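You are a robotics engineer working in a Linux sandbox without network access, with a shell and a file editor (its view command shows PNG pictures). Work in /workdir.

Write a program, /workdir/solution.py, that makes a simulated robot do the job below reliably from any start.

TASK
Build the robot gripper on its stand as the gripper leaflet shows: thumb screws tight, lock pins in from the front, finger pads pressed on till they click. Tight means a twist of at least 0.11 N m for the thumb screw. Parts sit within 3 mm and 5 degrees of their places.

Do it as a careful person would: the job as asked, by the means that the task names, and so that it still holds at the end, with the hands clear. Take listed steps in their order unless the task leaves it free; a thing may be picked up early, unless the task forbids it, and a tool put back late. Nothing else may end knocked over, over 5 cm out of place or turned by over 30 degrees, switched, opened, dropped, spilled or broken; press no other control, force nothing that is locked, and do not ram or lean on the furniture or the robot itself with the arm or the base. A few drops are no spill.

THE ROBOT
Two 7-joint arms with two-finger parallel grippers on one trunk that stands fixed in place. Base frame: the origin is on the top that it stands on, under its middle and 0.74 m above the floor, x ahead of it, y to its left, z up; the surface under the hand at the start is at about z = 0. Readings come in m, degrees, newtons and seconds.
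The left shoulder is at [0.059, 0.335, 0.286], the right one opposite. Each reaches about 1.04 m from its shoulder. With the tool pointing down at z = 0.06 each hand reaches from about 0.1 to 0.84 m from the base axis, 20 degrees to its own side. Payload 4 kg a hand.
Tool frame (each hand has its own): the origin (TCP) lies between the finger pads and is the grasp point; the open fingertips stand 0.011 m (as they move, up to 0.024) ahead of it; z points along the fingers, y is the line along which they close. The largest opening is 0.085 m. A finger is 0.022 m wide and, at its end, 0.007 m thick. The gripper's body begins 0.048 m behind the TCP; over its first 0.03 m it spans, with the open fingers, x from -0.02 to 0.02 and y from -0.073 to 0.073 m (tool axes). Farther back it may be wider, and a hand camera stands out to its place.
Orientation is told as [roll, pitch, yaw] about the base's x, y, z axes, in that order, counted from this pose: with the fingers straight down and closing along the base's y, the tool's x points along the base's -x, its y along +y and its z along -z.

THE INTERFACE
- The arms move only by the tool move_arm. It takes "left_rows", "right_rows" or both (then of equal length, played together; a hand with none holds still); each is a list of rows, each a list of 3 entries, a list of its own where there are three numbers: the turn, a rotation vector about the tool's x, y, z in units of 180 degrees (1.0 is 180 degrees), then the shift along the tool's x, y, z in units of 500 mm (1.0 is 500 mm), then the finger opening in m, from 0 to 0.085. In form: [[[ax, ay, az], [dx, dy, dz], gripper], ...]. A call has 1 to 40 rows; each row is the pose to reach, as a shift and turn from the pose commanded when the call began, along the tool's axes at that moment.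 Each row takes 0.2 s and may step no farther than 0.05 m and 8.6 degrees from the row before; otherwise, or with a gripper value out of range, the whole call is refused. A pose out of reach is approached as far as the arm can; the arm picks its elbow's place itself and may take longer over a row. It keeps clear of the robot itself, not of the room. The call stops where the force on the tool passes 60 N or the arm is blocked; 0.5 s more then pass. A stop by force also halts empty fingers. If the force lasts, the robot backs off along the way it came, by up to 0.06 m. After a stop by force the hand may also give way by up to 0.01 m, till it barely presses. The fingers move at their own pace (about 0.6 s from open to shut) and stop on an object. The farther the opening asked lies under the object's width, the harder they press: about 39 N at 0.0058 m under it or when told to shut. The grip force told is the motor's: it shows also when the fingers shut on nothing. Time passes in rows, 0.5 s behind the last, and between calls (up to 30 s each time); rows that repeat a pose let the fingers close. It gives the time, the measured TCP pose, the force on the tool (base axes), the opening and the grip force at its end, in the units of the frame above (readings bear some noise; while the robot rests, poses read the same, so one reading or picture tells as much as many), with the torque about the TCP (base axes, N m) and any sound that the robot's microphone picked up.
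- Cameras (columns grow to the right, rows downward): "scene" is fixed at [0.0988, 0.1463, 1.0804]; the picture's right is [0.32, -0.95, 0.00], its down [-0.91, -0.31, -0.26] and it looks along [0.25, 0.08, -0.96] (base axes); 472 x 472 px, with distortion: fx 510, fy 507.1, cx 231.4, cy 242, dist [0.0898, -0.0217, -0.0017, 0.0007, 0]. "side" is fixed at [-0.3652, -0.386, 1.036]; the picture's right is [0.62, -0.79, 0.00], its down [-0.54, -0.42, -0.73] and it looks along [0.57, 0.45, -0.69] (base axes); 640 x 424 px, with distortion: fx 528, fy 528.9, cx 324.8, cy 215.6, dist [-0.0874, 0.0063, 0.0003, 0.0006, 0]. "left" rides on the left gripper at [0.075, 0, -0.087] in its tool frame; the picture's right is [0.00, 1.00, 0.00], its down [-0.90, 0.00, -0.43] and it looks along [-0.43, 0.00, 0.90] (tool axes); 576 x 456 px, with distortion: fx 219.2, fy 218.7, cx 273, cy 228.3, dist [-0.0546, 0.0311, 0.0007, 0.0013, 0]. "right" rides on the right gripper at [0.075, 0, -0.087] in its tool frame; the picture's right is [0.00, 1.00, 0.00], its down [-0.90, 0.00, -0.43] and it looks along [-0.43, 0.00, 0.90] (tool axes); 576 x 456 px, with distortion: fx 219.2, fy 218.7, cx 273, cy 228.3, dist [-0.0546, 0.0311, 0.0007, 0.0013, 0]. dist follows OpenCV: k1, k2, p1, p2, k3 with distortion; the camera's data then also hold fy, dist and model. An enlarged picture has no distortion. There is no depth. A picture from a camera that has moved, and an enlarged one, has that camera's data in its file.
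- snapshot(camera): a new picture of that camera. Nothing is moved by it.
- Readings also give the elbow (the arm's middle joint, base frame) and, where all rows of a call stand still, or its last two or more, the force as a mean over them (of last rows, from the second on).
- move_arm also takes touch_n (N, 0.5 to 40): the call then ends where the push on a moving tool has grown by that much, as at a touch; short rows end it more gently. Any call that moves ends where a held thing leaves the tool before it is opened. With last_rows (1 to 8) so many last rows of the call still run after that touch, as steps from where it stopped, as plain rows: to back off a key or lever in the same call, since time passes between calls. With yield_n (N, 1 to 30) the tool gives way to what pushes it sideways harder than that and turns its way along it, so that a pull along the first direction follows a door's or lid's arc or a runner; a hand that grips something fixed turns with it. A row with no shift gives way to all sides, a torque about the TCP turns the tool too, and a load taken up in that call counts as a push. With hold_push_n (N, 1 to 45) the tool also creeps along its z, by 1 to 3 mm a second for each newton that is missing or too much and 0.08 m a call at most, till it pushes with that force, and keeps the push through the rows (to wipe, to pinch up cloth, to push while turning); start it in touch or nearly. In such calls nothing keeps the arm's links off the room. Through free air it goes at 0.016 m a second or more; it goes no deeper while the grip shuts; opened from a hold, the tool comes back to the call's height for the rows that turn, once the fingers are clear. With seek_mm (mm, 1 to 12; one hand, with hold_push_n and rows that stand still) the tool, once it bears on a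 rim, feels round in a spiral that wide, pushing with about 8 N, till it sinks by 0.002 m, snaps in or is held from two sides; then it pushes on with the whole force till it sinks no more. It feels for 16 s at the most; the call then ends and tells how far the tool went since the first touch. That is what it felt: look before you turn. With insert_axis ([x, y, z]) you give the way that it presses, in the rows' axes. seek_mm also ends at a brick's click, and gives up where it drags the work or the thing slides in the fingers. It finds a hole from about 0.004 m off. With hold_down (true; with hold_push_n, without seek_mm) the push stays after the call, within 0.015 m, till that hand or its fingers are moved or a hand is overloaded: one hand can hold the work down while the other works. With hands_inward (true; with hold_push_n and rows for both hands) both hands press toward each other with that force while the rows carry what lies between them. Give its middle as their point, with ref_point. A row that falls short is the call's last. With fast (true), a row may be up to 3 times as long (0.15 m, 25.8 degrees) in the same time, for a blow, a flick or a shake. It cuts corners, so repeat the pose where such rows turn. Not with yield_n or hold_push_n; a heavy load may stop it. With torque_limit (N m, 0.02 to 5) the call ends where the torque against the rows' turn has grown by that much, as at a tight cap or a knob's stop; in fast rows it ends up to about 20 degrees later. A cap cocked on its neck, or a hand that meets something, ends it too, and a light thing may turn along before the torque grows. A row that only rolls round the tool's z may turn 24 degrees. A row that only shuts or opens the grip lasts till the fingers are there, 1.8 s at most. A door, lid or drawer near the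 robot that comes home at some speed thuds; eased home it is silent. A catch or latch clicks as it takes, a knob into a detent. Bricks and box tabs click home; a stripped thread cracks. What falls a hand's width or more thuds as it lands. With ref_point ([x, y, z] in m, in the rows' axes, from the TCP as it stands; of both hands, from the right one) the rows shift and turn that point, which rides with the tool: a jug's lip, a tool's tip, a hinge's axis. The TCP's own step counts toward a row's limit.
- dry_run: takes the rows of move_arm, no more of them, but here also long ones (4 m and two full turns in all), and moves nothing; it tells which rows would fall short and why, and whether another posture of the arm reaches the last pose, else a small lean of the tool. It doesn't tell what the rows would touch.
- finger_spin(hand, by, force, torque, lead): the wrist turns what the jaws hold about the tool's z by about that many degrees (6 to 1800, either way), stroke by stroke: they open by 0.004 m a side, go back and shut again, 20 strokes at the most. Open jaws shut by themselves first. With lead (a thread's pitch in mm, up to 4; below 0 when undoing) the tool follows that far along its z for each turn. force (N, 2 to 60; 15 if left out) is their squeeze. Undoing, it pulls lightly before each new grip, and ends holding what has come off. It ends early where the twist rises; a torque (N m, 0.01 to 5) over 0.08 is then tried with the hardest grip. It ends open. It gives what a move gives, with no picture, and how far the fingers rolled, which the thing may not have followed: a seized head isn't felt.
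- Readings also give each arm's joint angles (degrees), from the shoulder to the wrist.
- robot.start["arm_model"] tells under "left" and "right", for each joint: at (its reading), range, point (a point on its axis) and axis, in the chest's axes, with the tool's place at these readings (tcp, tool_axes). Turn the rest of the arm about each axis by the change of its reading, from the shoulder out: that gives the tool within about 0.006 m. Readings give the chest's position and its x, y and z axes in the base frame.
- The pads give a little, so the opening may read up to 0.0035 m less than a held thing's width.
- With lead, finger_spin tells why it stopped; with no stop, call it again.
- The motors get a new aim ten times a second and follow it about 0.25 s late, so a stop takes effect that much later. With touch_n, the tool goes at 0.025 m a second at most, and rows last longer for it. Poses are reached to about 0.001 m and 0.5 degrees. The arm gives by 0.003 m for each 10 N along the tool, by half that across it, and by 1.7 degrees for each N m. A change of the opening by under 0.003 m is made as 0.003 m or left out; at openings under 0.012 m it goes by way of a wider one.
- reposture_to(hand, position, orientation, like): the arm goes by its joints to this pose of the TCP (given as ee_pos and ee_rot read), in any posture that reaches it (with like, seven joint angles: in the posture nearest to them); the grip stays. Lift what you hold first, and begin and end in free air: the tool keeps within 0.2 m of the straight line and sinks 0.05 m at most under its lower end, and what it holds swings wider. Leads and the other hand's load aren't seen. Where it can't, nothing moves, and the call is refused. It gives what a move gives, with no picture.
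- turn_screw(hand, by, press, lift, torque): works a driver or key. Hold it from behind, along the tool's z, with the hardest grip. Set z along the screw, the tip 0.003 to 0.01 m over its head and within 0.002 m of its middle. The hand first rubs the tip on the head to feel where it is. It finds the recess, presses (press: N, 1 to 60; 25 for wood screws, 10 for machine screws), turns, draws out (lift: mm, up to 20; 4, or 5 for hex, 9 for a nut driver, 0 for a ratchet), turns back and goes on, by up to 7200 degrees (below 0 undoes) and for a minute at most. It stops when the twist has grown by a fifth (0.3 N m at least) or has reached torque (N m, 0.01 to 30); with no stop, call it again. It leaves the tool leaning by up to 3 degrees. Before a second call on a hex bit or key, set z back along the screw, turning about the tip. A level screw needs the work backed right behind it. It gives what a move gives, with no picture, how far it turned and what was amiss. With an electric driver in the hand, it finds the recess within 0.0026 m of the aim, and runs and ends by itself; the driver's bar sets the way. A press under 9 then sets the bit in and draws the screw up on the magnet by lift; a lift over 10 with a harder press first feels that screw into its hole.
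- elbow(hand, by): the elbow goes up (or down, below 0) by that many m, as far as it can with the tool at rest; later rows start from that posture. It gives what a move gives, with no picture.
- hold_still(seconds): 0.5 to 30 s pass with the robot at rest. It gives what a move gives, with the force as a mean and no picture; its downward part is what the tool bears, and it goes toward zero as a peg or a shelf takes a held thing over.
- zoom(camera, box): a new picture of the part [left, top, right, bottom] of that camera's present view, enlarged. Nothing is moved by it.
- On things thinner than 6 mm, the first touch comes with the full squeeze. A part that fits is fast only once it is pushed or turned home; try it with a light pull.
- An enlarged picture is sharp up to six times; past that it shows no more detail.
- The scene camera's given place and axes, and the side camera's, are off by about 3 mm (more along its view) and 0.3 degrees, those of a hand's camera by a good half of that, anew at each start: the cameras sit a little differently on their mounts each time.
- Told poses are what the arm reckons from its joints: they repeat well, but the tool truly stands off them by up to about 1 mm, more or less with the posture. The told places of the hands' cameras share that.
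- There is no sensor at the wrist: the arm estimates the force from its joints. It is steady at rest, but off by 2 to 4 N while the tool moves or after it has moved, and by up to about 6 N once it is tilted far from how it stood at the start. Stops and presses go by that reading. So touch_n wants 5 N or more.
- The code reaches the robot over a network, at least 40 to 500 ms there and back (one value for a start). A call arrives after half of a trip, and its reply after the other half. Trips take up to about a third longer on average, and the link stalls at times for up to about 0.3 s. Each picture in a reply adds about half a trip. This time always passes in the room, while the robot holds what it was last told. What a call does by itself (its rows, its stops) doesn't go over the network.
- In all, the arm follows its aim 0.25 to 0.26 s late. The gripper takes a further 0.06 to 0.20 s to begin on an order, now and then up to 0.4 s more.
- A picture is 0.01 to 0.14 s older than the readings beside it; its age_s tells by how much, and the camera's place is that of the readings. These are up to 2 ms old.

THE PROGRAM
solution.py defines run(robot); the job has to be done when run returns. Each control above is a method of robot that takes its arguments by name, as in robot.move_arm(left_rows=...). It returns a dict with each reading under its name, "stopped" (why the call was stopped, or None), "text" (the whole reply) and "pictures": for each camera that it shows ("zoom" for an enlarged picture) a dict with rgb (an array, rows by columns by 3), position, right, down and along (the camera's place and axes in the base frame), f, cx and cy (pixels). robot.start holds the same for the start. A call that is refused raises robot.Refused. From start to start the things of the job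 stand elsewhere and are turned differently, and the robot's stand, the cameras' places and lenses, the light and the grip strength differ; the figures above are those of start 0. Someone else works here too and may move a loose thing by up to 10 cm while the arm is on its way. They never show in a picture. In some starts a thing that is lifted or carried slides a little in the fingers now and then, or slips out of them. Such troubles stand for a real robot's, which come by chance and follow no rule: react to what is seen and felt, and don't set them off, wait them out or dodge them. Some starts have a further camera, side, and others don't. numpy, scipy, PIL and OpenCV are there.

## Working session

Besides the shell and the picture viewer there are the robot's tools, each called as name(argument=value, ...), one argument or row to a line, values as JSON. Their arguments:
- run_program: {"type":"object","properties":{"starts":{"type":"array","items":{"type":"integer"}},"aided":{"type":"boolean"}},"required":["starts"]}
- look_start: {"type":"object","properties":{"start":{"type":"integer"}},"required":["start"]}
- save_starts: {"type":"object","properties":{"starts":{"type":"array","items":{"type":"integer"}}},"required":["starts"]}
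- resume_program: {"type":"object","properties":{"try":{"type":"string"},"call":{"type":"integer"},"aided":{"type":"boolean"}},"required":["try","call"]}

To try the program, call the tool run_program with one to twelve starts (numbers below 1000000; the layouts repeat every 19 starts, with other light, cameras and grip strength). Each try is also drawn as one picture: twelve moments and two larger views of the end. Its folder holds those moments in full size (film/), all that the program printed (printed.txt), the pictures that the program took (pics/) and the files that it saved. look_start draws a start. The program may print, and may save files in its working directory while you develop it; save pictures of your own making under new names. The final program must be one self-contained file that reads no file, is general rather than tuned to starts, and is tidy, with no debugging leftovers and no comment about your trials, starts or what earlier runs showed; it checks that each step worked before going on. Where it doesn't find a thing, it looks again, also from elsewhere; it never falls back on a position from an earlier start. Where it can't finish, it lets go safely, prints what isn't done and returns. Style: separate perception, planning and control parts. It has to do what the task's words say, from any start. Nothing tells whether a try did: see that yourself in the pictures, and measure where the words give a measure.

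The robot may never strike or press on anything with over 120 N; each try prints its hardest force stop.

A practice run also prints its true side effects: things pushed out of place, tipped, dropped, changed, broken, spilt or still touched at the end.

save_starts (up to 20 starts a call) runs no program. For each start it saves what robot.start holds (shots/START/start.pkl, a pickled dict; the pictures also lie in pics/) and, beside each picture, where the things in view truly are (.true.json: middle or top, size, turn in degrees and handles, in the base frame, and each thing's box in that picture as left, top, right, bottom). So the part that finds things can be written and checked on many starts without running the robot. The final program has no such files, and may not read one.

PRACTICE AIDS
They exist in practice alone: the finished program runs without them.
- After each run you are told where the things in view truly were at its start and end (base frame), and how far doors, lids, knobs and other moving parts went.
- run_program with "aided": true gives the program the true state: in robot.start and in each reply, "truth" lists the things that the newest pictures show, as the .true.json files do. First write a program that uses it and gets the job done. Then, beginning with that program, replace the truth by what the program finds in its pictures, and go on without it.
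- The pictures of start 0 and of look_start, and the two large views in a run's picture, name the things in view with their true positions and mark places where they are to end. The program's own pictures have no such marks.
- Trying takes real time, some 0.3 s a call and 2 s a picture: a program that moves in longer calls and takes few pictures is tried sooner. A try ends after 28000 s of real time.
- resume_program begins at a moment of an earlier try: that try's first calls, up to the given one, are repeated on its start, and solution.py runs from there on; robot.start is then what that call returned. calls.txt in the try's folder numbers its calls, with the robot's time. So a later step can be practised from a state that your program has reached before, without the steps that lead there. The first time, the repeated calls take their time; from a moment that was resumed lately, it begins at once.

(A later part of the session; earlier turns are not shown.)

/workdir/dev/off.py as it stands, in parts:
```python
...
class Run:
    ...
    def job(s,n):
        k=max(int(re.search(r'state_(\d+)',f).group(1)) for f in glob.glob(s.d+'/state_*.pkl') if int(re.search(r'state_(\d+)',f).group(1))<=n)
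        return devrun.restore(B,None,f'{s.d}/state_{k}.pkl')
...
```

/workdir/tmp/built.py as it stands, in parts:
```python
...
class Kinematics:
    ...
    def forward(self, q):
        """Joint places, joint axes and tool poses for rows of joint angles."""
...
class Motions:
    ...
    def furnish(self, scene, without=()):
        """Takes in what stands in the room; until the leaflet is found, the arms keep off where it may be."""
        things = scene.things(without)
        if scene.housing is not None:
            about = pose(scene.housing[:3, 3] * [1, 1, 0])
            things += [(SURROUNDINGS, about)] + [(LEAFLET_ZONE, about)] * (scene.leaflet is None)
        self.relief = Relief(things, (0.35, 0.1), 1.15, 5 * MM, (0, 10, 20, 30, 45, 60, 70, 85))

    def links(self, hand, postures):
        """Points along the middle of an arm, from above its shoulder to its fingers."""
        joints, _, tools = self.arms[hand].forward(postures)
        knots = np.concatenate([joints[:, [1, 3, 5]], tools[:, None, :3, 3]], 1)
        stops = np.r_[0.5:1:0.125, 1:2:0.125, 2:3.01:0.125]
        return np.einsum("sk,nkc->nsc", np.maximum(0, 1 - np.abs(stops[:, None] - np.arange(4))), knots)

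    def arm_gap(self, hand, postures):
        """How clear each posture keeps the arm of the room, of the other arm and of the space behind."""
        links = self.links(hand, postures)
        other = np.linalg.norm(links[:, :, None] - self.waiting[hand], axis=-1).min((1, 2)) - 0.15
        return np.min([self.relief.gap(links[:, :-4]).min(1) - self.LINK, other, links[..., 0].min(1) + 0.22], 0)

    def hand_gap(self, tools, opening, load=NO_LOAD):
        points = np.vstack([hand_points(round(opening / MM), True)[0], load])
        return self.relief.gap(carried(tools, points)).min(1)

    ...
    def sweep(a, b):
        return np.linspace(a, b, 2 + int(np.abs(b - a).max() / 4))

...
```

run_program(
  starts=[6,7,8,9,10,11,12],
)

```text
start 6: the program ran to its end; ended at 1463 s after 728 calls; force stops 0; side effects: none; picture: runs/028_start6/film.png
truly, at the start (base frame, m): jaw rack middle [0.568, 0.288, 0.018], turned 39.0 degrees; gripper finger middle [0.383, 0.297, 0.042], turned -62.0 degrees; lock pin middle [0.248, 0.281, 0.026], turned -78.0 degrees; jaw sensor middle [0.336, 0.135, 0.033], turned -78.0 degrees; jaw rack middle [0.183, -0.098, 0.018], turned 166.0 degrees; gripper finger middle [0.341, -0.189, 0.042], turned -97.0 degrees; lock pin middle [0.217, -0.189, 0.026], turned -97.0 degrees; jaw sensor middle [0.252, -0.356, 0.033], turned -97.0 degrees; jaw pinion middle [0.275, 0.031, 0.012], turned -60.0 degrees; gripper cover middle [0.322, -0.314, 0.019], turned -97.0 degrees; wrist camera middle [0.148, -0.246, 0.016], turned -139.0 degrees; finger pad middle [0.275, 0.119, 0.019], turned 113.0 degrees; thumb screw middle [0.325, 0.186, 0.027], turned 102.0 degrees; finger pad middle [0.211, -0.32, 0.019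], turned 155.0 degrees; thumb screw middle [0.259, -0.304, 0.027], turned 83.0 degrees; gripper leaflet middle [0.614, -0.013, 0.133], turned -74.0 degrees
truly, at the end (base frame, m): jaw rack middle [0.365, -0.048, 0.076], turned 90.0 degrees; gripper finger middle [0.358, -0.07, 0.109], turned 90.0 degrees; lock pin middle [0.351, -0.075, 0.085], turned -90.0 degrees; jaw sensor middle [0.325, 0.022, 0.069], turned 90.0 degrees; jaw rack middle [0.351, -0.033, 0.076], turned -90.0 degrees; gripper finger middle [0.358, -0.012, 0.109], turned -90.0 degrees; lock pin middle [0.351, -0.006, 0.085], turned -91.0 degrees; jaw sensor middle [0.325, -0.102, 0.069], turned 90.0 degrees; jaw pinion middle [0.358, -0.04, 0.07], turned 2.0 degrees; gripper cover middle [0.358, -0.04, 0.073], turned -90.0 degrees; wrist camera middle [0.32, -0.04, 0.063], turned -90.0 degrees; finger pad middle [0.358, -0.022, 0.136], turned -91.0 degrees; thumb screw middle [0.358, 0.024, 0.081], turned -41.0 degrees; finger pad middle [0.358, -0.06, 0.136], turned 90.0 degrees; thumb screw middle [0.358, -0.104, 0.081], turned 140.0 degrees
Trying again: the left hand didn't get where it should (None).
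Trying again: the left hand didn't get where it should (None).
The gripper is built.
calls 728 cpu 69

start 7: the program ran to its end; ended at 1231 s after 576 calls; force stops 0; side effects: none; picture: runs/028_start7/film.png
truly, at the start (base frame, m): jaw rack middle [0.155, 0.074, 0.018], turned 156.0 degrees; gripper finger middle [0.44, 0.381, 0.042], turned -91.0 degrees; lock pin middle [0.316, 0.368, 0.026], turned -91.0 degrees; jaw sensor middle [0.368, 0.206, 0.033], turned -91.0 degrees; jaw rack middle [0.24, 0.086, 0.018], turned -112.0 degrees; gripper finger middle [0.429, -0.092, 0.042], turned 152.0 degrees; lock pin middle [0.298, -0.129, 0.026], turned -84.0 degrees; jaw sensor middle [0.371, -0.283, 0.033], turned -84.0 degrees; jaw pinion middle [0.448, 0.199, 0.02], turned 84.0 degrees; gripper cover middle [0.43, -0.227, 0.019], turned -84.0 degrees; wrist camera middle [0.482, 0.003, 0.01], turned 120.0 degrees; finger pad middle [0.306, 0.243, 0.019], turned 45.0 degrees; thumb screw middle [0.369, 0.258, 0.027], turned 89.0 degrees; finger pad middle [0.304, -0.278, 0.019], turned -84.0 degrees; thumb screw middle [0.366, -0.231, 0.027], turned 96.0 degrees; left parts board middle [0.366, 0.288, 0.018], turned -91.0 degrees
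truly, at the end (base frame, m): jaw rack middle [0.364, 0.049, 0.076], turned 89.0 degrees; gripper finger middle [0.44, 0.381, 0.042], turned -91.0 degrees; lock pin middle [0.316, 0.368, 0.026], turned -91.0 degrees; jaw sensor middle [0.368, 0.206, 0.033], turned -91.0 degrees; jaw rack middle [0.351, 0.071, 0.076], turned -89.0 degrees; gripper finger middle [0.429, -0.092, 0.042], turned 152.0 degrees; lock pin middle [0.298, -0.129, 0.026], turned -84.0 degrees; jaw sensor middle [0.371, -0.283, 0.033], turned -84.0 degrees; jaw pinion middle [0.358, 0.06, 0.07], turned -44.0 degrees; gripper cover middle [0.221, 0.007, 0.027], turned 179.0 degrees; wrist camera middle [0.482, 0.003, 0.01], turned 120.0 degrees; finger pad middle [0.306, 0.243, 0.019], turned 45.0 degrees; thumb screw middle [0.369, 0.258, 0.027], turned 89.0 degrees; finger pad middle [0.304, -0.278, 0.019], turned -84.0 degrees; thumb screw middle [0.366, -0.231, 0.027], turned 96.0 degrees
Trying again: the cover doesn't go in.
Trying again: the cover doesn't go in.
Looking again: the cover didn't stay where it was laid.
Looking again: the cover can't be gripped as it seems to lie.
Looking again: the cover can't be gripped as it seems to lie.
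Looking again: the cover can't be gripped as it seems to lie.
Looking again: the cover can't be gripped as it seems to lie.
Giving up: no cover is found.
Not done: cover, thumb screw, thumb screw, finger, finger, lock pin, lock pin, finger pad, finger pad, sensor, sensor, wrist camera.
calls 576 cpu 278

start 8: the program ran to its end; ended at 1591 s after 747 calls; force stops 0; side effects: none; picture: runs/028_start8/film.png
truly, at the start (base frame, m): jaw rack middle [0.139, 0.2, 0.018], turned 163.0 degrees; gripper finger middle [0.399, 0.391, 0.042], turned -31.0 degrees; lock pin middle [0.294, 0.363, 0.026], turned -88.0 degrees; jaw sensor middle [0.357, 0.204, 0.033], turned -88.0 degrees; jaw rack middle [0.165, -0.213, 0.018], turned -138.0 degrees; gripper finger middle [0.448, -0.114, 0.042], turned -99.0 degrees; lock pin middle [0.324, -0.109, 0.026], turned -99.0 degrees; jaw sensor middle [0.353, -0.277, 0.033], turned -99.0 degrees; jaw pinion middle [0.195, 0.276, 0.012], turned -104.0 degrees; gripper cover middle [0.424, -0.238, 0.019], turned -99.0 degrees; wrist camera middle [0.264, -0.332, 0.01], turned 107.0 degrees; finger pad middle [0.29, 0.214, 0.019], turned -88.0 degrees; thumb screw middle [0.293, 0.255, 0.026], turned -14.0 degrees; finger pad middle [0.289, -0.255, 0.019], turned -99.0 degrees; thumb screw middle [0.361, -0.226, 0.027], turned 81.0 degrees; left parts board middle [0.349, 0.286, 0.018], turned -88.0 degrees
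truly, at the end (base frame, m): jaw rack middle [0.351, 0.069, 0.076], turned -91.0 degrees; gripper finger middle [0.359, 0.03, 0.109], turned 90.0 degrees; lock pin middle [0.352, 0.025, 0.085], turned -91.0 degrees; jaw sensor middle [0.325, 0.122, 0.069], turned 90.0 degrees; jaw rack middle [0.365, 0.051, 0.076], turned 90.0 degrees; gripper finger middle [0.359, 0.089, 0.109], turned -91.0 degrees; lock pin middle [0.352, 0.096, 0.085], turned -90.0 degrees; jaw sensor middle [0.325, -0.002, 0.069], turned -90.0 degrees; jaw pinion middle [0.358, 0.06, 0.07], turned -5.0 degrees; gripper cover middle [0.358, 0.061, 0.073], turned -90.0 degrees; wrist camera middle [0.32, 0.06, 0.063], turned -90.0 degrees; finger pad middle [0.358, 0.079, 0.136], turned 89.0 degrees; thumb screw middle [0.358, 0.124, 0.081], turned 82.0 degrees; finger pad middle [0.359, 0.04, 0.136], turned -90.0 degrees; thumb screw middle [0.358, -0.004, 0.081], turned 136.0 degrees
The gripper is built.
calls 747 cpu 68

start 9: the program ran to its end; ended at 1487 s after 660 calls; force stops 0; side effects: none; picture: runs/028_start9/film.png
truly, at the start (base frame, m): jaw rack middle [0.422, 0.002, 0.018], turned -122.0 degrees; gripper finger middle [0.293, 0.185, 0.042], turned -95.0 degrees; lock pin middle [0.168, 0.18, 0.026], turned -95.0 degrees; jaw sensor middle [0.21, 0.015, 0.033], turned -95.0 degrees; jaw rack middle [0.211, -0.138, 0.018], turned -74.0 degrees; gripper finger middle [0.349, -0.277, 0.042], turned 155.0 degrees; lock pin middle [0.209, -0.302, 0.026], turned -86.0 degrees; jaw sensor middle [0.275, -0.459, 0.033], turned -86.0 degrees; jaw pinion middle [0.163, -0.01, 0.02], turned -11.0 degrees; gripper cover middle [0.336, -0.405, 0.019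], turned -86.0 degrees; wrist camera middle [0.508, -0.17, 0.01], turned 95.0 degrees; finger pad middle [0.149, 0.045, 0.019], turned 6.0 degrees; thumb screw middle [0.214, 0.067, 0.027], turned 85.0 degrees; finger pad middle [0.209, -0.452, 0.019], turned -86.0 degrees; thumb screw middle [0.272, -0.407, 0.027], turned 94.0 degrees; gripper leaflet middle [0.644, -0.075, 0.133], turned -85.0 degrees
truly, at the end (base frame, m): jaw rack middle [0.352, -0.131, 0.076], turned -90.0 degrees; gripper finger middle [0.359, -0.168, 0.109], turned 90.0 degrees; lock pin middle [0.352, -0.175, 0.085], turned -89.0 degrees; jaw sensor middle [0.325, -0.078, 0.069], turned 90.0 degrees; jaw rack middle [0.365, -0.148, 0.076], turned 90.0 degrees; gripper finger middle [0.359, -0.11, 0.109], turned -90.0 degrees; lock pin middle [0.352, -0.104, 0.085], turned -90.0 degrees; jaw sensor middle [0.325, -0.202, 0.069], turned 90.0 degrees; jaw pinion middle [0.358, -0.14, 0.07], turned -122.0 degrees; gripper cover middle [0.358, -0.14, 0.073], turned -90.0 degrees; wrist camera middle [0.32, -0.14, 0.063], turned -90.0 degrees; finger pad middle [0.359, -0.12, 0.136], turned -91.0 degrees; thumb screw middle [0.358, -0.076, 0.081], turned -39.0 degrees; finger pad middle [0.359, -0.158, 0.136], turned 90.0 degrees; thumb screw middle [0.358, -0.204, 0.081], turned 50.0 degrees
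The gripper is built.
calls 660 cpu 65

start 10: the program ran to its end; ended at 1630 s after 880 calls; force stops 0; side effects: none; picture: runs/028_start10/film.png
truly, at the start (base frame, m): jaw rack middle [0.346, 0.494, 0.018], turned 132.0 degrees; gripper finger middle [0.402, 0.365, 0.042], turned 29.0 degrees; lock pin middle [0.286, 0.374, 0.026], turned -90.0 degrees; jaw sensor middle [0.342, 0.213, 0.033], turned -90.0 degrees; jaw rack middle [0.281, 0.141, 0.018], turned 174.0 degrees; gripper finger middle [0.268, 0.014, 0.042], turned -68.0 degrees; lock pin middle [0.159, -0.048, 0.026], turned -68.0 degrees; jaw sensor middle [0.272, -0.175, 0.033], turned -68.0 degrees; jaw pinion middle [0.23, 0.276, 0.017], turned 131.0 degrees; gripper cover middle [0.312, -0.105, 0.019], turned -68.0 degrees; wrist camera middle [0.262, 0.069, 0.01], turned 0.0 degrees; finger pad middle [0.289, 0.209, 0.019], turned 88.0 degrees; thumb screw middle [0.342, 0.265, 0.027], turned 90.0 degrees; finger pad middle [0.207, -0.189, 0.019], turned -68.0 degrees; thumb screw middle [0.253, -0.127, 0.027], turned 112.0 degrees; gripper leaflet middle [0.594, -0.064, 0.133], turned -93.0 degrees
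truly, at the end (base frame, m): jaw rack middle [0.365, 0.053, 0.076], turned 90.0 degrees; gripper finger middle [0.359, 0.032, 0.109], turned 90.0 degrees; lock pin middle [0.352, 0.027, 0.085], turned -91.0 degrees; jaw sensor middle [0.325, 0.122, 0.069], turned 89.0 degrees; jaw rack middle [0.352, 0.067, 0.076], turned -90.0 degrees; gripper finger middle [0.359, 0.088, 0.109], turned -90.0 degrees; lock pin middle [0.352, 0.094, 0.085], turned -91.0 degrees; jaw sensor middle [0.325, -0.002, 0.069], turned 90.0 degrees; jaw pinion middle [0.358, 0.06, 0.07], turned -26.0 degrees; gripper cover middle [0.358, 0.06, 0.073], turned -90.0 degrees; wrist camera middle [0.525, 0.266, 0.01], turned 180.0 degrees; finger pad middle [0.359, 0.078, 0.136], turned -90.0 degrees; thumb screw middle [0.358, 0.124, 0.081], turned -85.0 degrees; finger pad middle [0.359, 0.043, 0.136], turned -90.0 degrees; thumb screw middle [0.358, -0.004, 0.081], turned 137.0 degrees
Trying again: no clear way for the arm.
Trying again: no clear way for the arm.
Trying again: no clear way for the arm.
Trying again: no clear way for the arm.
Trying again: no clear way for the arm.
Trying again: no clear way for the arm.
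Trying again: no clear way for the arm.
Trying again: no clear way for the arm.
Giving up: the wrist camera couldn't be fitted.
Not done: wrist camera.
calls 880 cpu 82

start 11: the program ran to its end; ended at 1477 s after 570 calls; force stops 0; side effects: none; picture: runs/028_start11/film.png
truly, at the start (base frame, m): jaw rack middle [0.271, 0.126, 0.024], turned 96.0 degrees; gripper finger middle [0.39, 0.346, 0.042], turned -67.0 degrees; lock pin middle [0.276, 0.342, 0.026], turned -89.0 degrees; jaw sensor middle [0.335, 0.182, 0.033], turned -89.0 degrees; jaw rack middle [0.156, 0.024, 0.018], turned 29.0 degrees; gripper finger middle [0.446, -0.129, 0.042], turned -95.0 degrees; lock pin middle [0.321, -0.133, 0.026], turned -95.0 degrees; jaw sensor middle [0.362, -0.298, 0.033], turned -95.0 degrees; jaw pinion middle [0.473, 0.28, 0.012], turned 91.0 degrees; gripper cover middle [0.43, -0.255, 0.019], turned -95.0 degrees; wrist camera middle [0.271, -0.02, 0.01], turned 88.0 degrees; finger pad middle [0.269, 0.192, 0.019], turned -89.0 degrees; thumb screw middle [0.334, 0.234, 0.027], turned 91.0 degrees; finger pad middle [0.297, -0.28, 0.019], turned -95.0 degrees; thumb screw middle [0.366, -0.247, 0.027], turned 85.0 degrees; gripper leaflet middle [0.626, 0.096, 0.133], turned -89.0 degrees
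truly, at the end (base frame, m): jaw rack middle [0.351, 0.068, 0.076], turned -90.0 degrees; gripper finger middle [0.358, 0.089, 0.109], turned -90.0 degrees; lock pin middle [0.276, 0.342, 0.026], turned -89.0 degrees; jaw sensor middle [0.335, 0.182, 0.033], turned -89.0 degrees; jaw rack middle [0.365, 0.053, 0.076], turned 90.0 degrees; gripper finger middle [0.189, 0.056, 0.034], turned 150.0 degrees; lock pin middle [0.321, -0.133, 0.026], turned -95.0 degrees; jaw sensor middle [0.362, -0.298, 0.033], turned -95.0 degrees; jaw pinion middle [0.358, 0.06, 0.07], turned 3.0 degrees; gripper cover middle [0.358, 0.06, 0.073], turned -90.0 degrees; wrist camera middle [0.271, -0.02, 0.01], turned 88.0 degrees; finger pad middle [0.269, 0.192, 0.019], turned -89.0 degrees; thumb screw middle [0.358, 0.124, 0.081], turned -28.0 degrees; finger pad middle [0.297, -0.28, 0.019], turned -95.0 degrees; thumb screw middle [0.358, -0.004, 0.081], turned 63.0 degrees; left parts board middle [0.33, 0.263, 0.018], turned -89.0 degrees
Trying again: the right arm was stopped on its way (stopped (right hand): the held thing left the tool).
Looking again: the cover has slipped out of the fingers.
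Looking again: the cover can't be gripped as it seems to lie.
Looking again: the cover can't be gripped as it seems to lie.
Looking again: the cover can't be gripped as it seems to lie.
Looking again: the cover can't be gripped as it seems to lie.
Trying again: the left hand was stopped on its way up (stopped in row 4 (left hand): the held thing left the tool).
Looking again: the finger has slipped out of the fingers.
Trying again: no clear way for the arm.
Trying again: no clear way for the arm.
Trying again: no clear way for the arm.
Trying again: no clear way for the arm.
Trying again: no clear way for the arm.
Trying again: no clear way for the arm.
Trying again: no clear way for the arm.
Trying again: no clear way for the arm.
Giving up: the finger couldn't be fitted.
Trying again: no clear way for the arm.
Trying again: no clear way for the arm.
Trying again: no clear way for the arm.
Trying again: no clear way for the arm.
Not done: finger, lock pin, lock pin, finger pad, finger pad, sensor, sensor, wrist camera.
calls 570 cpu 323

start 12: the program ran to its end; ended at 1558 s after 755 calls; force stops 0; side effects: none; picture: runs/028_start12/film.png
truly, at the start (base frame, m): jaw rack middle [0.284, 0.43, 0.023], turned 95.0 degrees; gripper finger middle [0.379, 0.615, 0.042], turned -118.0 degrees; lock pin middle [0.262, 0.66, 0.026], turned -118.0 degrees; jaw sensor middle [0.235, 0.492, 0.033], turned -118.0 degrees; jaw rack middle [0.394, -0.084, 0.018], turned 129.0 degrees; gripper finger middle [0.367, 0.191, 0.042], turned -16.0 degrees; lock pin middle [0.259, 0.196, 0.026], turned -101.0 degrees; jaw sensor middle [0.283, 0.027, 0.033], turned -101.0 degrees; jaw pinion middle [0.199, 0.289, 0.012], turned -6.0 degrees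; gripper cover middle [0.356, 0.064, 0.019], turned -101.0 degrees; wrist camera middle [0.479, 0.061, 0.01], turned -55.0 degrees; finger pad middle [0.163, 0.53, 0.019], turned -30.0 degrees; thumb screw middle [0.26, 0.538, 0.027], turned 62.0 degrees; finger pad middle [0.221, 0.052, 0.019], turned -101.0 degrees; thumb screw middle [0.293, 0.078, 0.027], turned 79.0 degrees; left parts board middle [0.27, 0.566, 0.018], turned -118.0 degrees
truly, at the end (base frame, m): jaw rack middle [0.351, 0.318, 0.076], turned -90.0 degrees; gripper finger middle [0.359, 0.281, 0.109], turned 89.0 degrees; lock pin middle [0.352, 0.275, 0.085], turned -90.0 degrees; jaw sensor middle [0.325, 0.372, 0.069], turned -91.0 degrees; jaw rack middle [0.365, 0.302, 0.076], turned 90.0 degrees; gripper finger middle [0.358, 0.339, 0.109], turned -90.0 degrees; lock pin middle [0.351, 0.345, 0.085], turned -91.0 degrees; jaw sensor middle [0.325, 0.248, 0.069], turned 90.0 degrees; jaw pinion middle [0.358, 0.31, 0.07], turned -28.0 degrees; gripper cover middle [0.359, 0.309, 0.073], turned -90.0 degrees; wrist camera middle [0.32, 0.31, 0.063], turned -90.0 degrees; finger pad middle [0.358, 0.329, 0.136], turned -91.0 degrees; thumb screw middle [0.358, 0.374, 0.081], turned 77.0 degrees; finger pad middle [0.359, 0.291, 0.136], turned 89.0 degrees; thumb screw middle [0.358, 0.246, 0.081], turned 104.0 degrees
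The gripper is built.
calls 755 cpu 66
```

```bash
cd /workdir; grep -B3 "didn't get where it should (None" runs/028_start6/log.txt | grep -v zoom | cut -c1-200; echo; W=170 dev/lg 028_start7 "==== rack 1" | head -64
```

```text
#626 repo l   > 456.4 -24.3 524.2 | -18.5 -34.0 2.6 F -0.2 0.7 0.4 w84.8 q=[47, 6, -2, 73, 14, 66, 132] 
#627 reposture_to REFUSED it found no way there; nothing moved {'position': [0.113, -0.223, 0.22], 'orientation': [8.813, -21.9, -51.888], 'like': [96.23, 30.837, 0.033, 86.271, 26.226, 56.114, 120.49
#628 move l n24 d500.8 g85  > 152.3 -222.6 248.0 | 6.4 -23.1 -46.6 F 0.7 1.6 0.1 w84.8  left hand out of reach, approached as far as the arm can: row 22 (row 22: the arm would meet the other arm; shor
!! Trying again: the left hand didn't get where it should (None).
== plan wrist camera left w=43.7 tilt 38>30 to=bench grip <0.00 18.55 18.24 | 90.7 90.7 -52.4> 1.2s
#629 reposture_to REFUSED it found no way there; nothing moved {'position': [0.104, -0.211, 0.22], 'orientation': [-10.213, 36.697, 125.277], 'like': [71.259, 37.228, -51.023, 100.312, 73.929, 69.671,
#630 move l n40 d49.3 g85  > 131.6 -198.8 214.9 | -31.7 -2.0 60.5 F -1.7 0.3 -0.2 w84.8  left hand out of reach, approached as far as the arm can: row 35 (row 35: the arm would meet the other arm; sho
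!! Trying again: the left hand didn't get where it should (None).

==== rack 1 (state_76) cpu 10
== plan rack left w=11.9 tilt 2>0 to=seat grip <0.00 0.00 42.01 | 127.3 127.3 0.0> 0.3s
#98 move l n11 d15.0 g0 touch=6 > 360.1 24.0 112.3 | -0.1 -0.3 0.2 F -0.8 0.4 0.1 w12.0  STOP row 4 touch
  * touch 0.01287 <-0.17 -0.70 12.87 | -0.2 0.1 0.4>
#99 move l n5 d0.0 g0 hold_=8 seek_=2 > 357.7 23.0 100.4 | 0.9 0.0 0.0 F -0.1 0.4 0.5 w12.0  the left: [-0.002, -0.001, -0.0118] STOP row 5 sank/held
  * seek 0.0009759 <-0.45 1.91 0.98 | 0.1 -0.9 0.2>
  * end 0.0009759 <-0.45 1.91 0.98 | 0.1 -0.9 0.2>
  * misfit <-0.78 0.49 0.18 | -0.7 0.0 -0.0>
  * closed -0.001346
==== cover 0 (state_111) cpu 17
== plan cover left w=54.0 tilt 0>0 to=seat grip <0.00 0.00 17.41 | 0.0 180.0 0.0> 1.2s
  . housing n=1 e=0.39 p=0.00 s=0.01 by <-0.46 0.08 -0.05 | -0.0 -0.0 0.0>
  . housing n=2 e=0.58 p=0.00 s=0.01 by <-0.07 1.51 -0.15 | -0.0 0.0 0.1>
#133 move l n18 d27.0 g0 touch=6 > 361.0 61.2 111.3 | 0.0 0.2 -89.9 F -0.4 0.0 1.2 w54.0  STOP row 4 touch
  * touch 0.0251 <0.16 0.21 25.10 | 0.0 -0.3 -0.0>
#134 move l n5 d0.0 g0 hold_=8 seek_=2 > 358.9 59.9 103.1 | -0.3 -1.3 -89.6 F 0.0 -0.3 -0.2 w54.0  the left: [-0.0023, -0.0013, -0.0083] STOP row 5 sank/held
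  * seek 0.01691 <1.91 -1.98 16.91 | -0.3 -1.8 0.3>
  * end 0.01691 <1.91 -1.98 16.91 | -0.3 -1.8 0.3>
  * like 0.2494
  * like 0.4479
  . held <3.17 0.10 -0.78 | 0.4 -11.3 0.0> True
  * like 0.5651
  * like 0.7069
  . housing n=1 e=0.00 p=0.00 s=0.00 by <0.00 0.00 0.00 | 0.0 0.0 0.0>
  * like 0.6425
  * like 0.6862
  . housing n=2 e=0.27 p=1.00 s=0.02 by <-0.17 -0.01 0.13 | 0.0 0.0 0.0>
#145 move l n18 d27.0 g0 touch=6 > 361.3 64.3 109.9 | 0.5 11.6 90.0 F -1.0 1.7 1.9 w54.0  STOP row 4 touch
  * touch 0.02499 <-0.08 -0.36 24.99 | 0.1 -0.0 -0.2>
#146 move l n5 d0.0 g0 hold_=8 seek_=2 > 359.5 65.6 102.1 | 0.4 14.8 90.1 F -0.3 1.2 1.0 w54.0  the left: [-0.0019, 0.0013, -0.0078] STOP row 5 sank/held
  * seek 0.01739 <0.33 1.40 17.39 | -0.0 3.2 -0.1>
  * end 0.01739 <0.33 1.40 17.39 | -0.0 3.2 -0.1>
  * like 0.4503
  * like 0.376
  . held <-2.42 -0.04 -0.38 | -0.3 9.2 -0.0> True
  . housing n=1 e=0.00 p=0.00 s=0.00 by <0.00 0.00 0.00 | 0.0 0.0 0.0>
  * like 0.5557
  * like 0.4966
#157 move l n18 d27.0 g0 touch=6 > 361.3 61.7 110.1 | 0.2 2.5 90.0 F 0.0 0.1 1.4 w54.0  STOP row 4 touch
  * touch 0.02528 <-0.22 -0.05 25.28 | 0.1 -0.0 -0.1>
#158 move l n5 d0.0 g0 hold_=8 seek_=2 > 359.0 62.5 102.3 | 0.4 4.9 90.5 F -0.7 0.4 1.6 w54.0  the left: [-0.0025, 0.001, -0.0079] STOP row 5 sank/held
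  * seek 0.01753 <-0.09 2.29 17.53 | 0.3 2.4 0.4>
  * end 0.01753 <-0.09 2.29 17.53 | 0.3 2.4 0.4>
  * like 0.08371
  * like 0.5495
  . held <-2.76 -0.18 -0.28 | -0.7 10.2 0.1> True
!! Trying again: the cover doesn't go in.
  * like 0.7444
  * like 0.6553
  * like 0.7066
== plan cover left w=54.0 tilt 30>30 to=seat grip <-0.31 0.00 21.87 | -0.0 -150.0 -0.0> 1.4s
  * like 0.1923
  * like 0.597
  . held <-1.00 -0.10 1.69 | 0.1 -0.7 -0.1> True
  . housing n=1 e=0.00 p=0.00 s=0.00 by <0.00 0.00 0.00 | 0.0 0.0 0.0>
  * like 0.7992
  . housing n=2 e=0.59 p=0.00 s=0.03 by <0.15 -0.51 0.06 | 0.0 0.0 -0.0>
#197 move l n18 d27.0 g0 touch=6 > 358.4 61.1 114.2 | 0.0 30.4 90.1 F 0.4 0.3 1.7 w53.2  STOP row 7 touch
  * touch 0.01915 <-0.20 0.26 19.15 | -0.0 0.0 0.0>
#198 move l n5 d0.0 g0 hold_=8 seek_=2 > 357.3 62.5 107.9 | -0.5 29.8 89.4 F 0.2 0.1 -1.9 w54.0  the left: [-0.0014, 0.0016, -0.0061] STOP row 5 sank/held
  * seek 0.01285 <1.47 1.16 12.85 | -0.5 -0.6 -0.4>
  * end 0.01285 <1.47 1.16 12.85 | -0.5 -0.6 -0.4>
  * like 0.18
  * like 0.3559
```

```bash
cd /workdir; grep -H -E "held (None|.*True)|left the tool" runs/028_start*/log.txt | grep -v '!!' | cut -c6-170; echo; ALL=1 W=160 dev/lg 028_start10 "==== wrist" | grep -v '^  [.*]' | awk '/!!/{n++} n<2' | tail -12; ALL=1 W=160 dev/lg 028_start11 "finger has slipped" | awk '/!!/{n++} n<3' | tail -12
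```

```text
028_start11/log.txt:#125 repo r   > 373.9 36.4 221.9 | 0.0 0.0 -105.2 F -1.0 -0.7 0.1 w0.0 q=[49, 28, -1, 86, 0, 66, 25] heard: thud stopped (right hand): the held t
028_start11/log.txt:#470 move l n4 d136.5 g0  > 445.1 -135.3 211.3 | 0.2 -0.2 -95.3 F 1.4 1.2 0.6 w0.0  STOP row 4 the held thing left the tool
028_start11/log.txt:  . held <-0.71 0.11 0.16 | 0.3 2.4 -0.5> True
028_start12/log.txt:  . held <1.24 0.02 2.14 | 0.2 -3.3 -0.0> True
028_start12/log.txt:  . held <-0.81 0.08 -0.34 | -0.0 -0.3 -0.1> True
028_start12/log.txt:  . held <1.25 0.03 1.51 | 0.0 -2.5 0.0> True
028_start6/log.txt:  . held <0.92 -0.06 -1.61 | -0.0 -3.8 -0.1> True
028_start7/log.txt:  . held <1.67 -0.14 1.22 | -1.3 0.2 2.2> True
028_start7/log.txt:  . held <3.17 0.10 -0.78 | 0.4 -11.3 0.0> True
028_start7/log.txt:  . held <-2.42 -0.04 -0.38 | -0.3 9.2 -0.0> True
028_start7/log.txt:  . held <-2.76 -0.18 -0.28 | -0.7 10.2 0.1> True
028_start7/log.txt:  . held <-1.00 -0.10 1.69 | 0.1 -0.7 -0.1> True
028_start7/log.txt:  . held <-2.93 0.02 -0.68 | -0.2 8.3 0.0> True
028_start7/log.txt:  . held <-13.24 -0.10 21.83 | 2.7 10.6 -0.8> True
028_start7/log.txt:  . held None
028_start7/log.txt:  . held None
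028_start7/log.txt:  . held None
028_start8/log.txt:  . held <1.08 -0.02 0.58 | -0.0 0.2 -0.0> True
028_start8/log.txt:  . held <-0.40 -0.02 16.32 | 0.3 -10.4 -0.2> True
028_start8/log.txt:  . held <0.48 0.04 1.13 | -0.0 -0.5 0.0> True
028_start8/log.txt:  . held <0.76 0.01 1.31 | 0.0 -2.4 -0.0> True

#688 move l n2 d40.0 g55  > 525.0 314.3 79.5 | -0.1 -30.0 -90.2 F -0.6 -1.0 -2.2 w54.8  
#690 move l n4 d140.0 g55  > 525.2 314.6 219.9 | -0.1 -29.9 -90.1 F -1.3 0.1 -0.9 w54.8  
== plan wrist camera left w=43.7 tilt 30>60 to=holder grip <0.00 17.05 20.84 | 90.7 -90.7 52.4> 0.9s
#691 repo l   > 525.5 313.4 219.5 | -0.1 -30.1 -90.1 F -0.7 0.5 -0.2 w54.8 q=[-16, 31, 2, 90, -31, 72, -60] 
#692 move l n1 d0.0 g55  > 525.5 313.5 219.6 | -0.1 -30.1 -90.2 F -0.7 0.5 -0.2 w54.8  
#694 move l n4 d141.7 g55  > 525.5 313.5 78.1 | -0.2 -30.2 -90.2 F -1.3 -0.8 0.3 w54.8  
#696 move l n1 d29.0 g55  > 525.1 298.1 53.4 | -0.2 -30.1 -90.1 F -0.1 0.7 -1.2 w54.8  
#697 move l n8 d30.0 g55 touch=8 > 525.3 283.8 27.0 | -0.2 -30.1 -90.1 F -0.6 1.5 1.1 w54.8  
#699 move l n1 d0.4 g55  > 525.2 283.7 26.9 | -0.1 -30.1 -90.1 F -0.5 1.3 1.2 w54.8  
#700 move l n1 d0.0 g0  > 525.1 283.7 27.5 | -0.1 -30.1 -90.2 F -0.2 1.3 0.3 w44.1  
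#702 move l n4 d20.0 g0 touch=25 > 525.2 283.5 47.6 | -0.1 -30.0 -90.2 F 0.7 -0.2 -1.5 w44.1  
#704 move l n5 d172.4 g0  > 525.0 283.8 220.6 | -0.1 -29.9 -90.2 F -2.0 -1.3 -1.4 w44.1  
  . held <-0.71 0.11 0.16 | 0.3 2.4 -0.5> True
#563 move r n18 d52.0 g0 touch=8 > 167.7 69.3 57.5 | 0.2 -60.0 -30.2 F 1.3 -1.0 -0.2 w19.2  
#564 move r n7 d8.0 g0 touch=5 > 167.3 69.4 51.8 | 0.3 -60.4 -30.4 F 0.7 -0.8 0.8 w19.2  STOP row 7 touch
#565 move r n1 d0.0 g30  > 167.3 69.4 51.7 | 0.3 -60.3 -30.4 F 0.6 -0.9 0.1 w30.0  
#567 move r n2 d20.0 g30  > 152.2 77.6 62.3 | -0.5 -60.0 -29.6 F 0.8 -0.5 -0.3 w30.0  
#568 move r n2 d40.0 g30  > 122.7 95.1 81.6 | -0.6 -60.0 -29.5 F 1.0 -1.2 -0.3 w30.0  
#570 move r n4 d138.6 g30  > 123.3 94.9 220.5 | -0.1 -59.8 -30.0 F 1.3 0.2 -0.5 w30.0  
  . finger n=2 e=0.81 p=1.00 s=1.00 by <-0.79 0.09 -0.11 | -0.5 2.4 -0.6>
  . finger n=2 e=0.80 p=1.00 s=1.00 by <0.02 -0.02 -0.05 | -0.0 0.0 0.1>
== plan finger right w=18.8 tilt 0>0 to=seat grip <11.50 0.00 55.39 | 0.0 180.0 0.0> 0.4s
!! Trying again: no clear way for the arm.
== plan finger right w=18.8 tilt 0>0 to=seat grip <11.50 0.00 55.39 | 180.0 0.0 0.0> 0.3s
```

```bash
cd /workdir; for s in 0 1 2 3 4 5; do d=027; grep -E "^====|\* (touch|seek)" runs/${d}_start$s/log.txt | awk '/^====/{printf "| %s:",substr($2,1,3)} /touch/{printf " t%.1f",$3*1000} /seek/{printf " s%.1f",$3*1000}'; echo; done;  for s in 6 8 9 10 11 12; do d=028; grep -E "^====|\* (touch|seek)" runs/${d}_start$s/log.txt | awk '/^====/{printf "| %s:",substr($2,1,3)} /touch/{printf " t%.1f",$3*1000} /seek/{printf " s%.1f",$3*1000}'; echo; done
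cat > tmp/t3.py <<'EOF'
import sys; sys.path.insert(0,'/workdir/dev')
from off import *
np.set_printoptions(precision=3,suppress=True,linewidth=200)
for run,n,hand,q,T in (('028_start10',704,'left',[-16,31,2,90,-31,72,-60],None),('028_start11',570,'right',None,None)):
    r=Run(run); job=r.job(n); M=job.shop.motions; M.furnish(job.scene)
    m=[x for x in re.finditer(r'^#(\d+) repo '+hand[0]+r'.*q=(\[.*?\])',r.log,re.M) if int(x.group(1))<=n][-1]; q=np.array(eval(m.group(2)),float)
    j=M.arms[hand]; print(run,q,j.forward(q)[2][0][:3,3])
    for name,end in (('park',np.r_[M.WAITING[:6],q[6]]),):
        path=M.sweep(q,end); links=M.links(hand,path)
        print(name,'arm',M.arm_gap(hand,path)); print('hand',M.hand_gap(j.forward(path)[2],0.04))
        print('other',np.linalg.norm(links[:, :, None] - M.waiting[hand], axis=-1).min((1, 2)) - 0.15)
    print(job.scene.boards[0][:3,3],job.scene.leaflet[:3,3])
EOF
python tmp/t3.py
```

```text
| pin: t-0.2| rac: t10.9 s-0.9| rac: t12.2 s0.1| cov: t0.5| thu: t6.2| thu: t5.7| fin: t0.8| fin: t0.7| loc: t-1.2| loc: t-1.8| fin: t2.0| fin: t1.7| sen: t13.9 s-1.5| sen: t-0.9| wri: t1.3 t15.0 s0.0
| pin: t-0.4| rac: t0.1| rac: t0.1| cov: t13.1 s1.1| thu: t6.2| thu: t6.3| fin: t20.2 s1.8| fin: t1.5 s1.1| loc: t-1.2| loc: t-0.8| fin: t1.4| fin: t2.1| sen: t-1.0| sen: t-0.8| wri: t1.1 t0.8
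| pin: t-0.2| rac: t0.7| rac: t11.8 s0.0| cov: t1.4| thu: t7.3 s4.9| thu: t5.2| fin: t0.7| fin: t0.7
| pin: t1.3| rac: t0.5| rac: t0.6| cov: t2.4| thu: t6.4| thu: t6.4| fin: t0.5| fin: t0.5| loc: t-1.3| loc: t26.6 t3.9| fin: t1.0| fin: t2.1| sen: t-1.2| sen: t-1.3| wri: t-0.3
| pin: t-0.4| rac: t0.1| rac: t0.4| cov: t12.2 s1.2| thu: t5.8| thu: t6.0| fin: t0.6| fin: t0.9| loc: t-1.1| loc: t-1.2| fin: t1.3| fin: t1.1| sen: t13.8 s-1.2| sen: t-0.7| wri: t0.8 t1.7 s1.6
| pin: t0.3| rac: t-0.1| rac: t12.1 s0.8| cov: t1.4| thu: t6.5 s5.7| thu: t6.6 s6.3| fin: t0.6| fin: t1.4| loc: t26.2 t-1.1| loc: t-1.0| fin: t1.6| fin: t0.8| sen: t13.2 s-2.2| sen: t-0.8| wri: t0.7 t1.0
| pin: t-0.6| rac: t0.6| rac: t0.1| cov: t13.4 s2.9| thu: t6.6 s6.3| thu: t6.6 s6.2| fin: t18.6 s1.2| fin: t2.3 s2.2| loc: t-1.0| loc: t-1.0| fin: t4.7 s2.9| fin: t1.0| sen: t-0.7| sen: t-0.9| wri: t0.1 t0.7
| pin: t12.3 s-0.9| rac: t-0.3| rac: t0.2| cov: t12.9 s0.7| thu: t6.0| thu: t6.4| fin: t1.7 s1.6| fin: t1.3| loc: t-1.6| loc: t25.6 t14.0| fin: t0.9| fin: t1.3| sen: t-0.5| sen: t14.3 s-1.0| wri: t-0.5 t1.8 s1.8
| pin: t0.3| rac: t11.8 s0.1| rac: t12.5 s0.6| cov: t1.0| thu: t6.7 s6.3| thu: t6.5| fin: t1.2| fin: t1.7 s1.7| loc: t-0.7| loc: t-0.9| fin: t1.7| fin: t1.3| sen: t-0.9| sen: t-0.7| wri: t0.5
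| pin: t0.4| rac: t-0.2| rac: t0.5| cov: t11.5 s1.6| thu: t6.5| thu: t6.6 s6.5| fin: t17.4 s0.8| fin: t1.2| loc: t-0.9| loc: t-0.8| fin: t1.2| fin: t1.7| sen: t-1.1| sen: t13.4 s-1.5| wri:
| pin: t0.4| rac: t0.3| rac: t0.2| cov: t11.0 s-0.6| thu: t5.7| thu: t6.1| fin: t0.6| fin:
| pin: t13.5 s0.4| rac: t12.6 s0.4| rac: t0.2| cov: t11.6 s1.0| thu: t6.7 s6.3| thu: t7.8 s6.3| fin: t0.2| fin: t0.5| loc: t-0.9| loc: t-1.1| fin: t1.5| fin: t1.3| sen: t-0.0| sen: t-0.6| wri: t0.4 t0.8
028_start10 [-16.  31.   2.  90. -31.  72. -60.] [0.524 0.319 0.216]
park arm [0.035 0.035 0.035 0.035 0.035 0.035 0.035 0.035 0.035 0.035 0.035 0.035 0.035 0.035]
hand [0.085 0.085 0.085 0.085 0.085 0.085 0.085 0.085 0.085 0.085 0.085 0.085 0.085 0.085]
other [0.572 0.564 0.556 0.549 0.543 0.537 0.532 0.528 0.524 0.52  0.513 0.507 0.505 0.507]
[ 0.237 -0.102 -0.   ] [ 0.499 -0.036 -0.001]
028_start11 [ 92.  49. -20.  82.  48. 106.  26.] [0.166 0.07  0.219]
park arm [ 0.029 -0.002 -0.015 -0.006  0.021  0.035  0.035  0.035  0.035  0.035  0.035  0.035  0.035  0.035  0.035  0.035  0.035  0.035  0.035  0.035  0.035  0.035  0.035  0.035  0.035]
hand [0.07  0.07  0.07  0.085 0.085 0.085 0.085 0.085 0.085 0.085 0.085 0.085 0.085 0.085 0.085 0.085 0.085 0.085 0.085 0.085 0.085 0.085 0.085 0.085 0.085]
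other [ 0.029 -0.002 -0.015 -0.006  0.021  0.059  0.102  0.147  0.159  0.153  0.157  0.17   0.192  0.22   0.251  0.284  0.319  0.35   0.377  0.401  0.425  0.446  0.467  0.488  0.507]
[ 0.365 -0.216  0.001] [ 0.531  0.105 -0.001]
```

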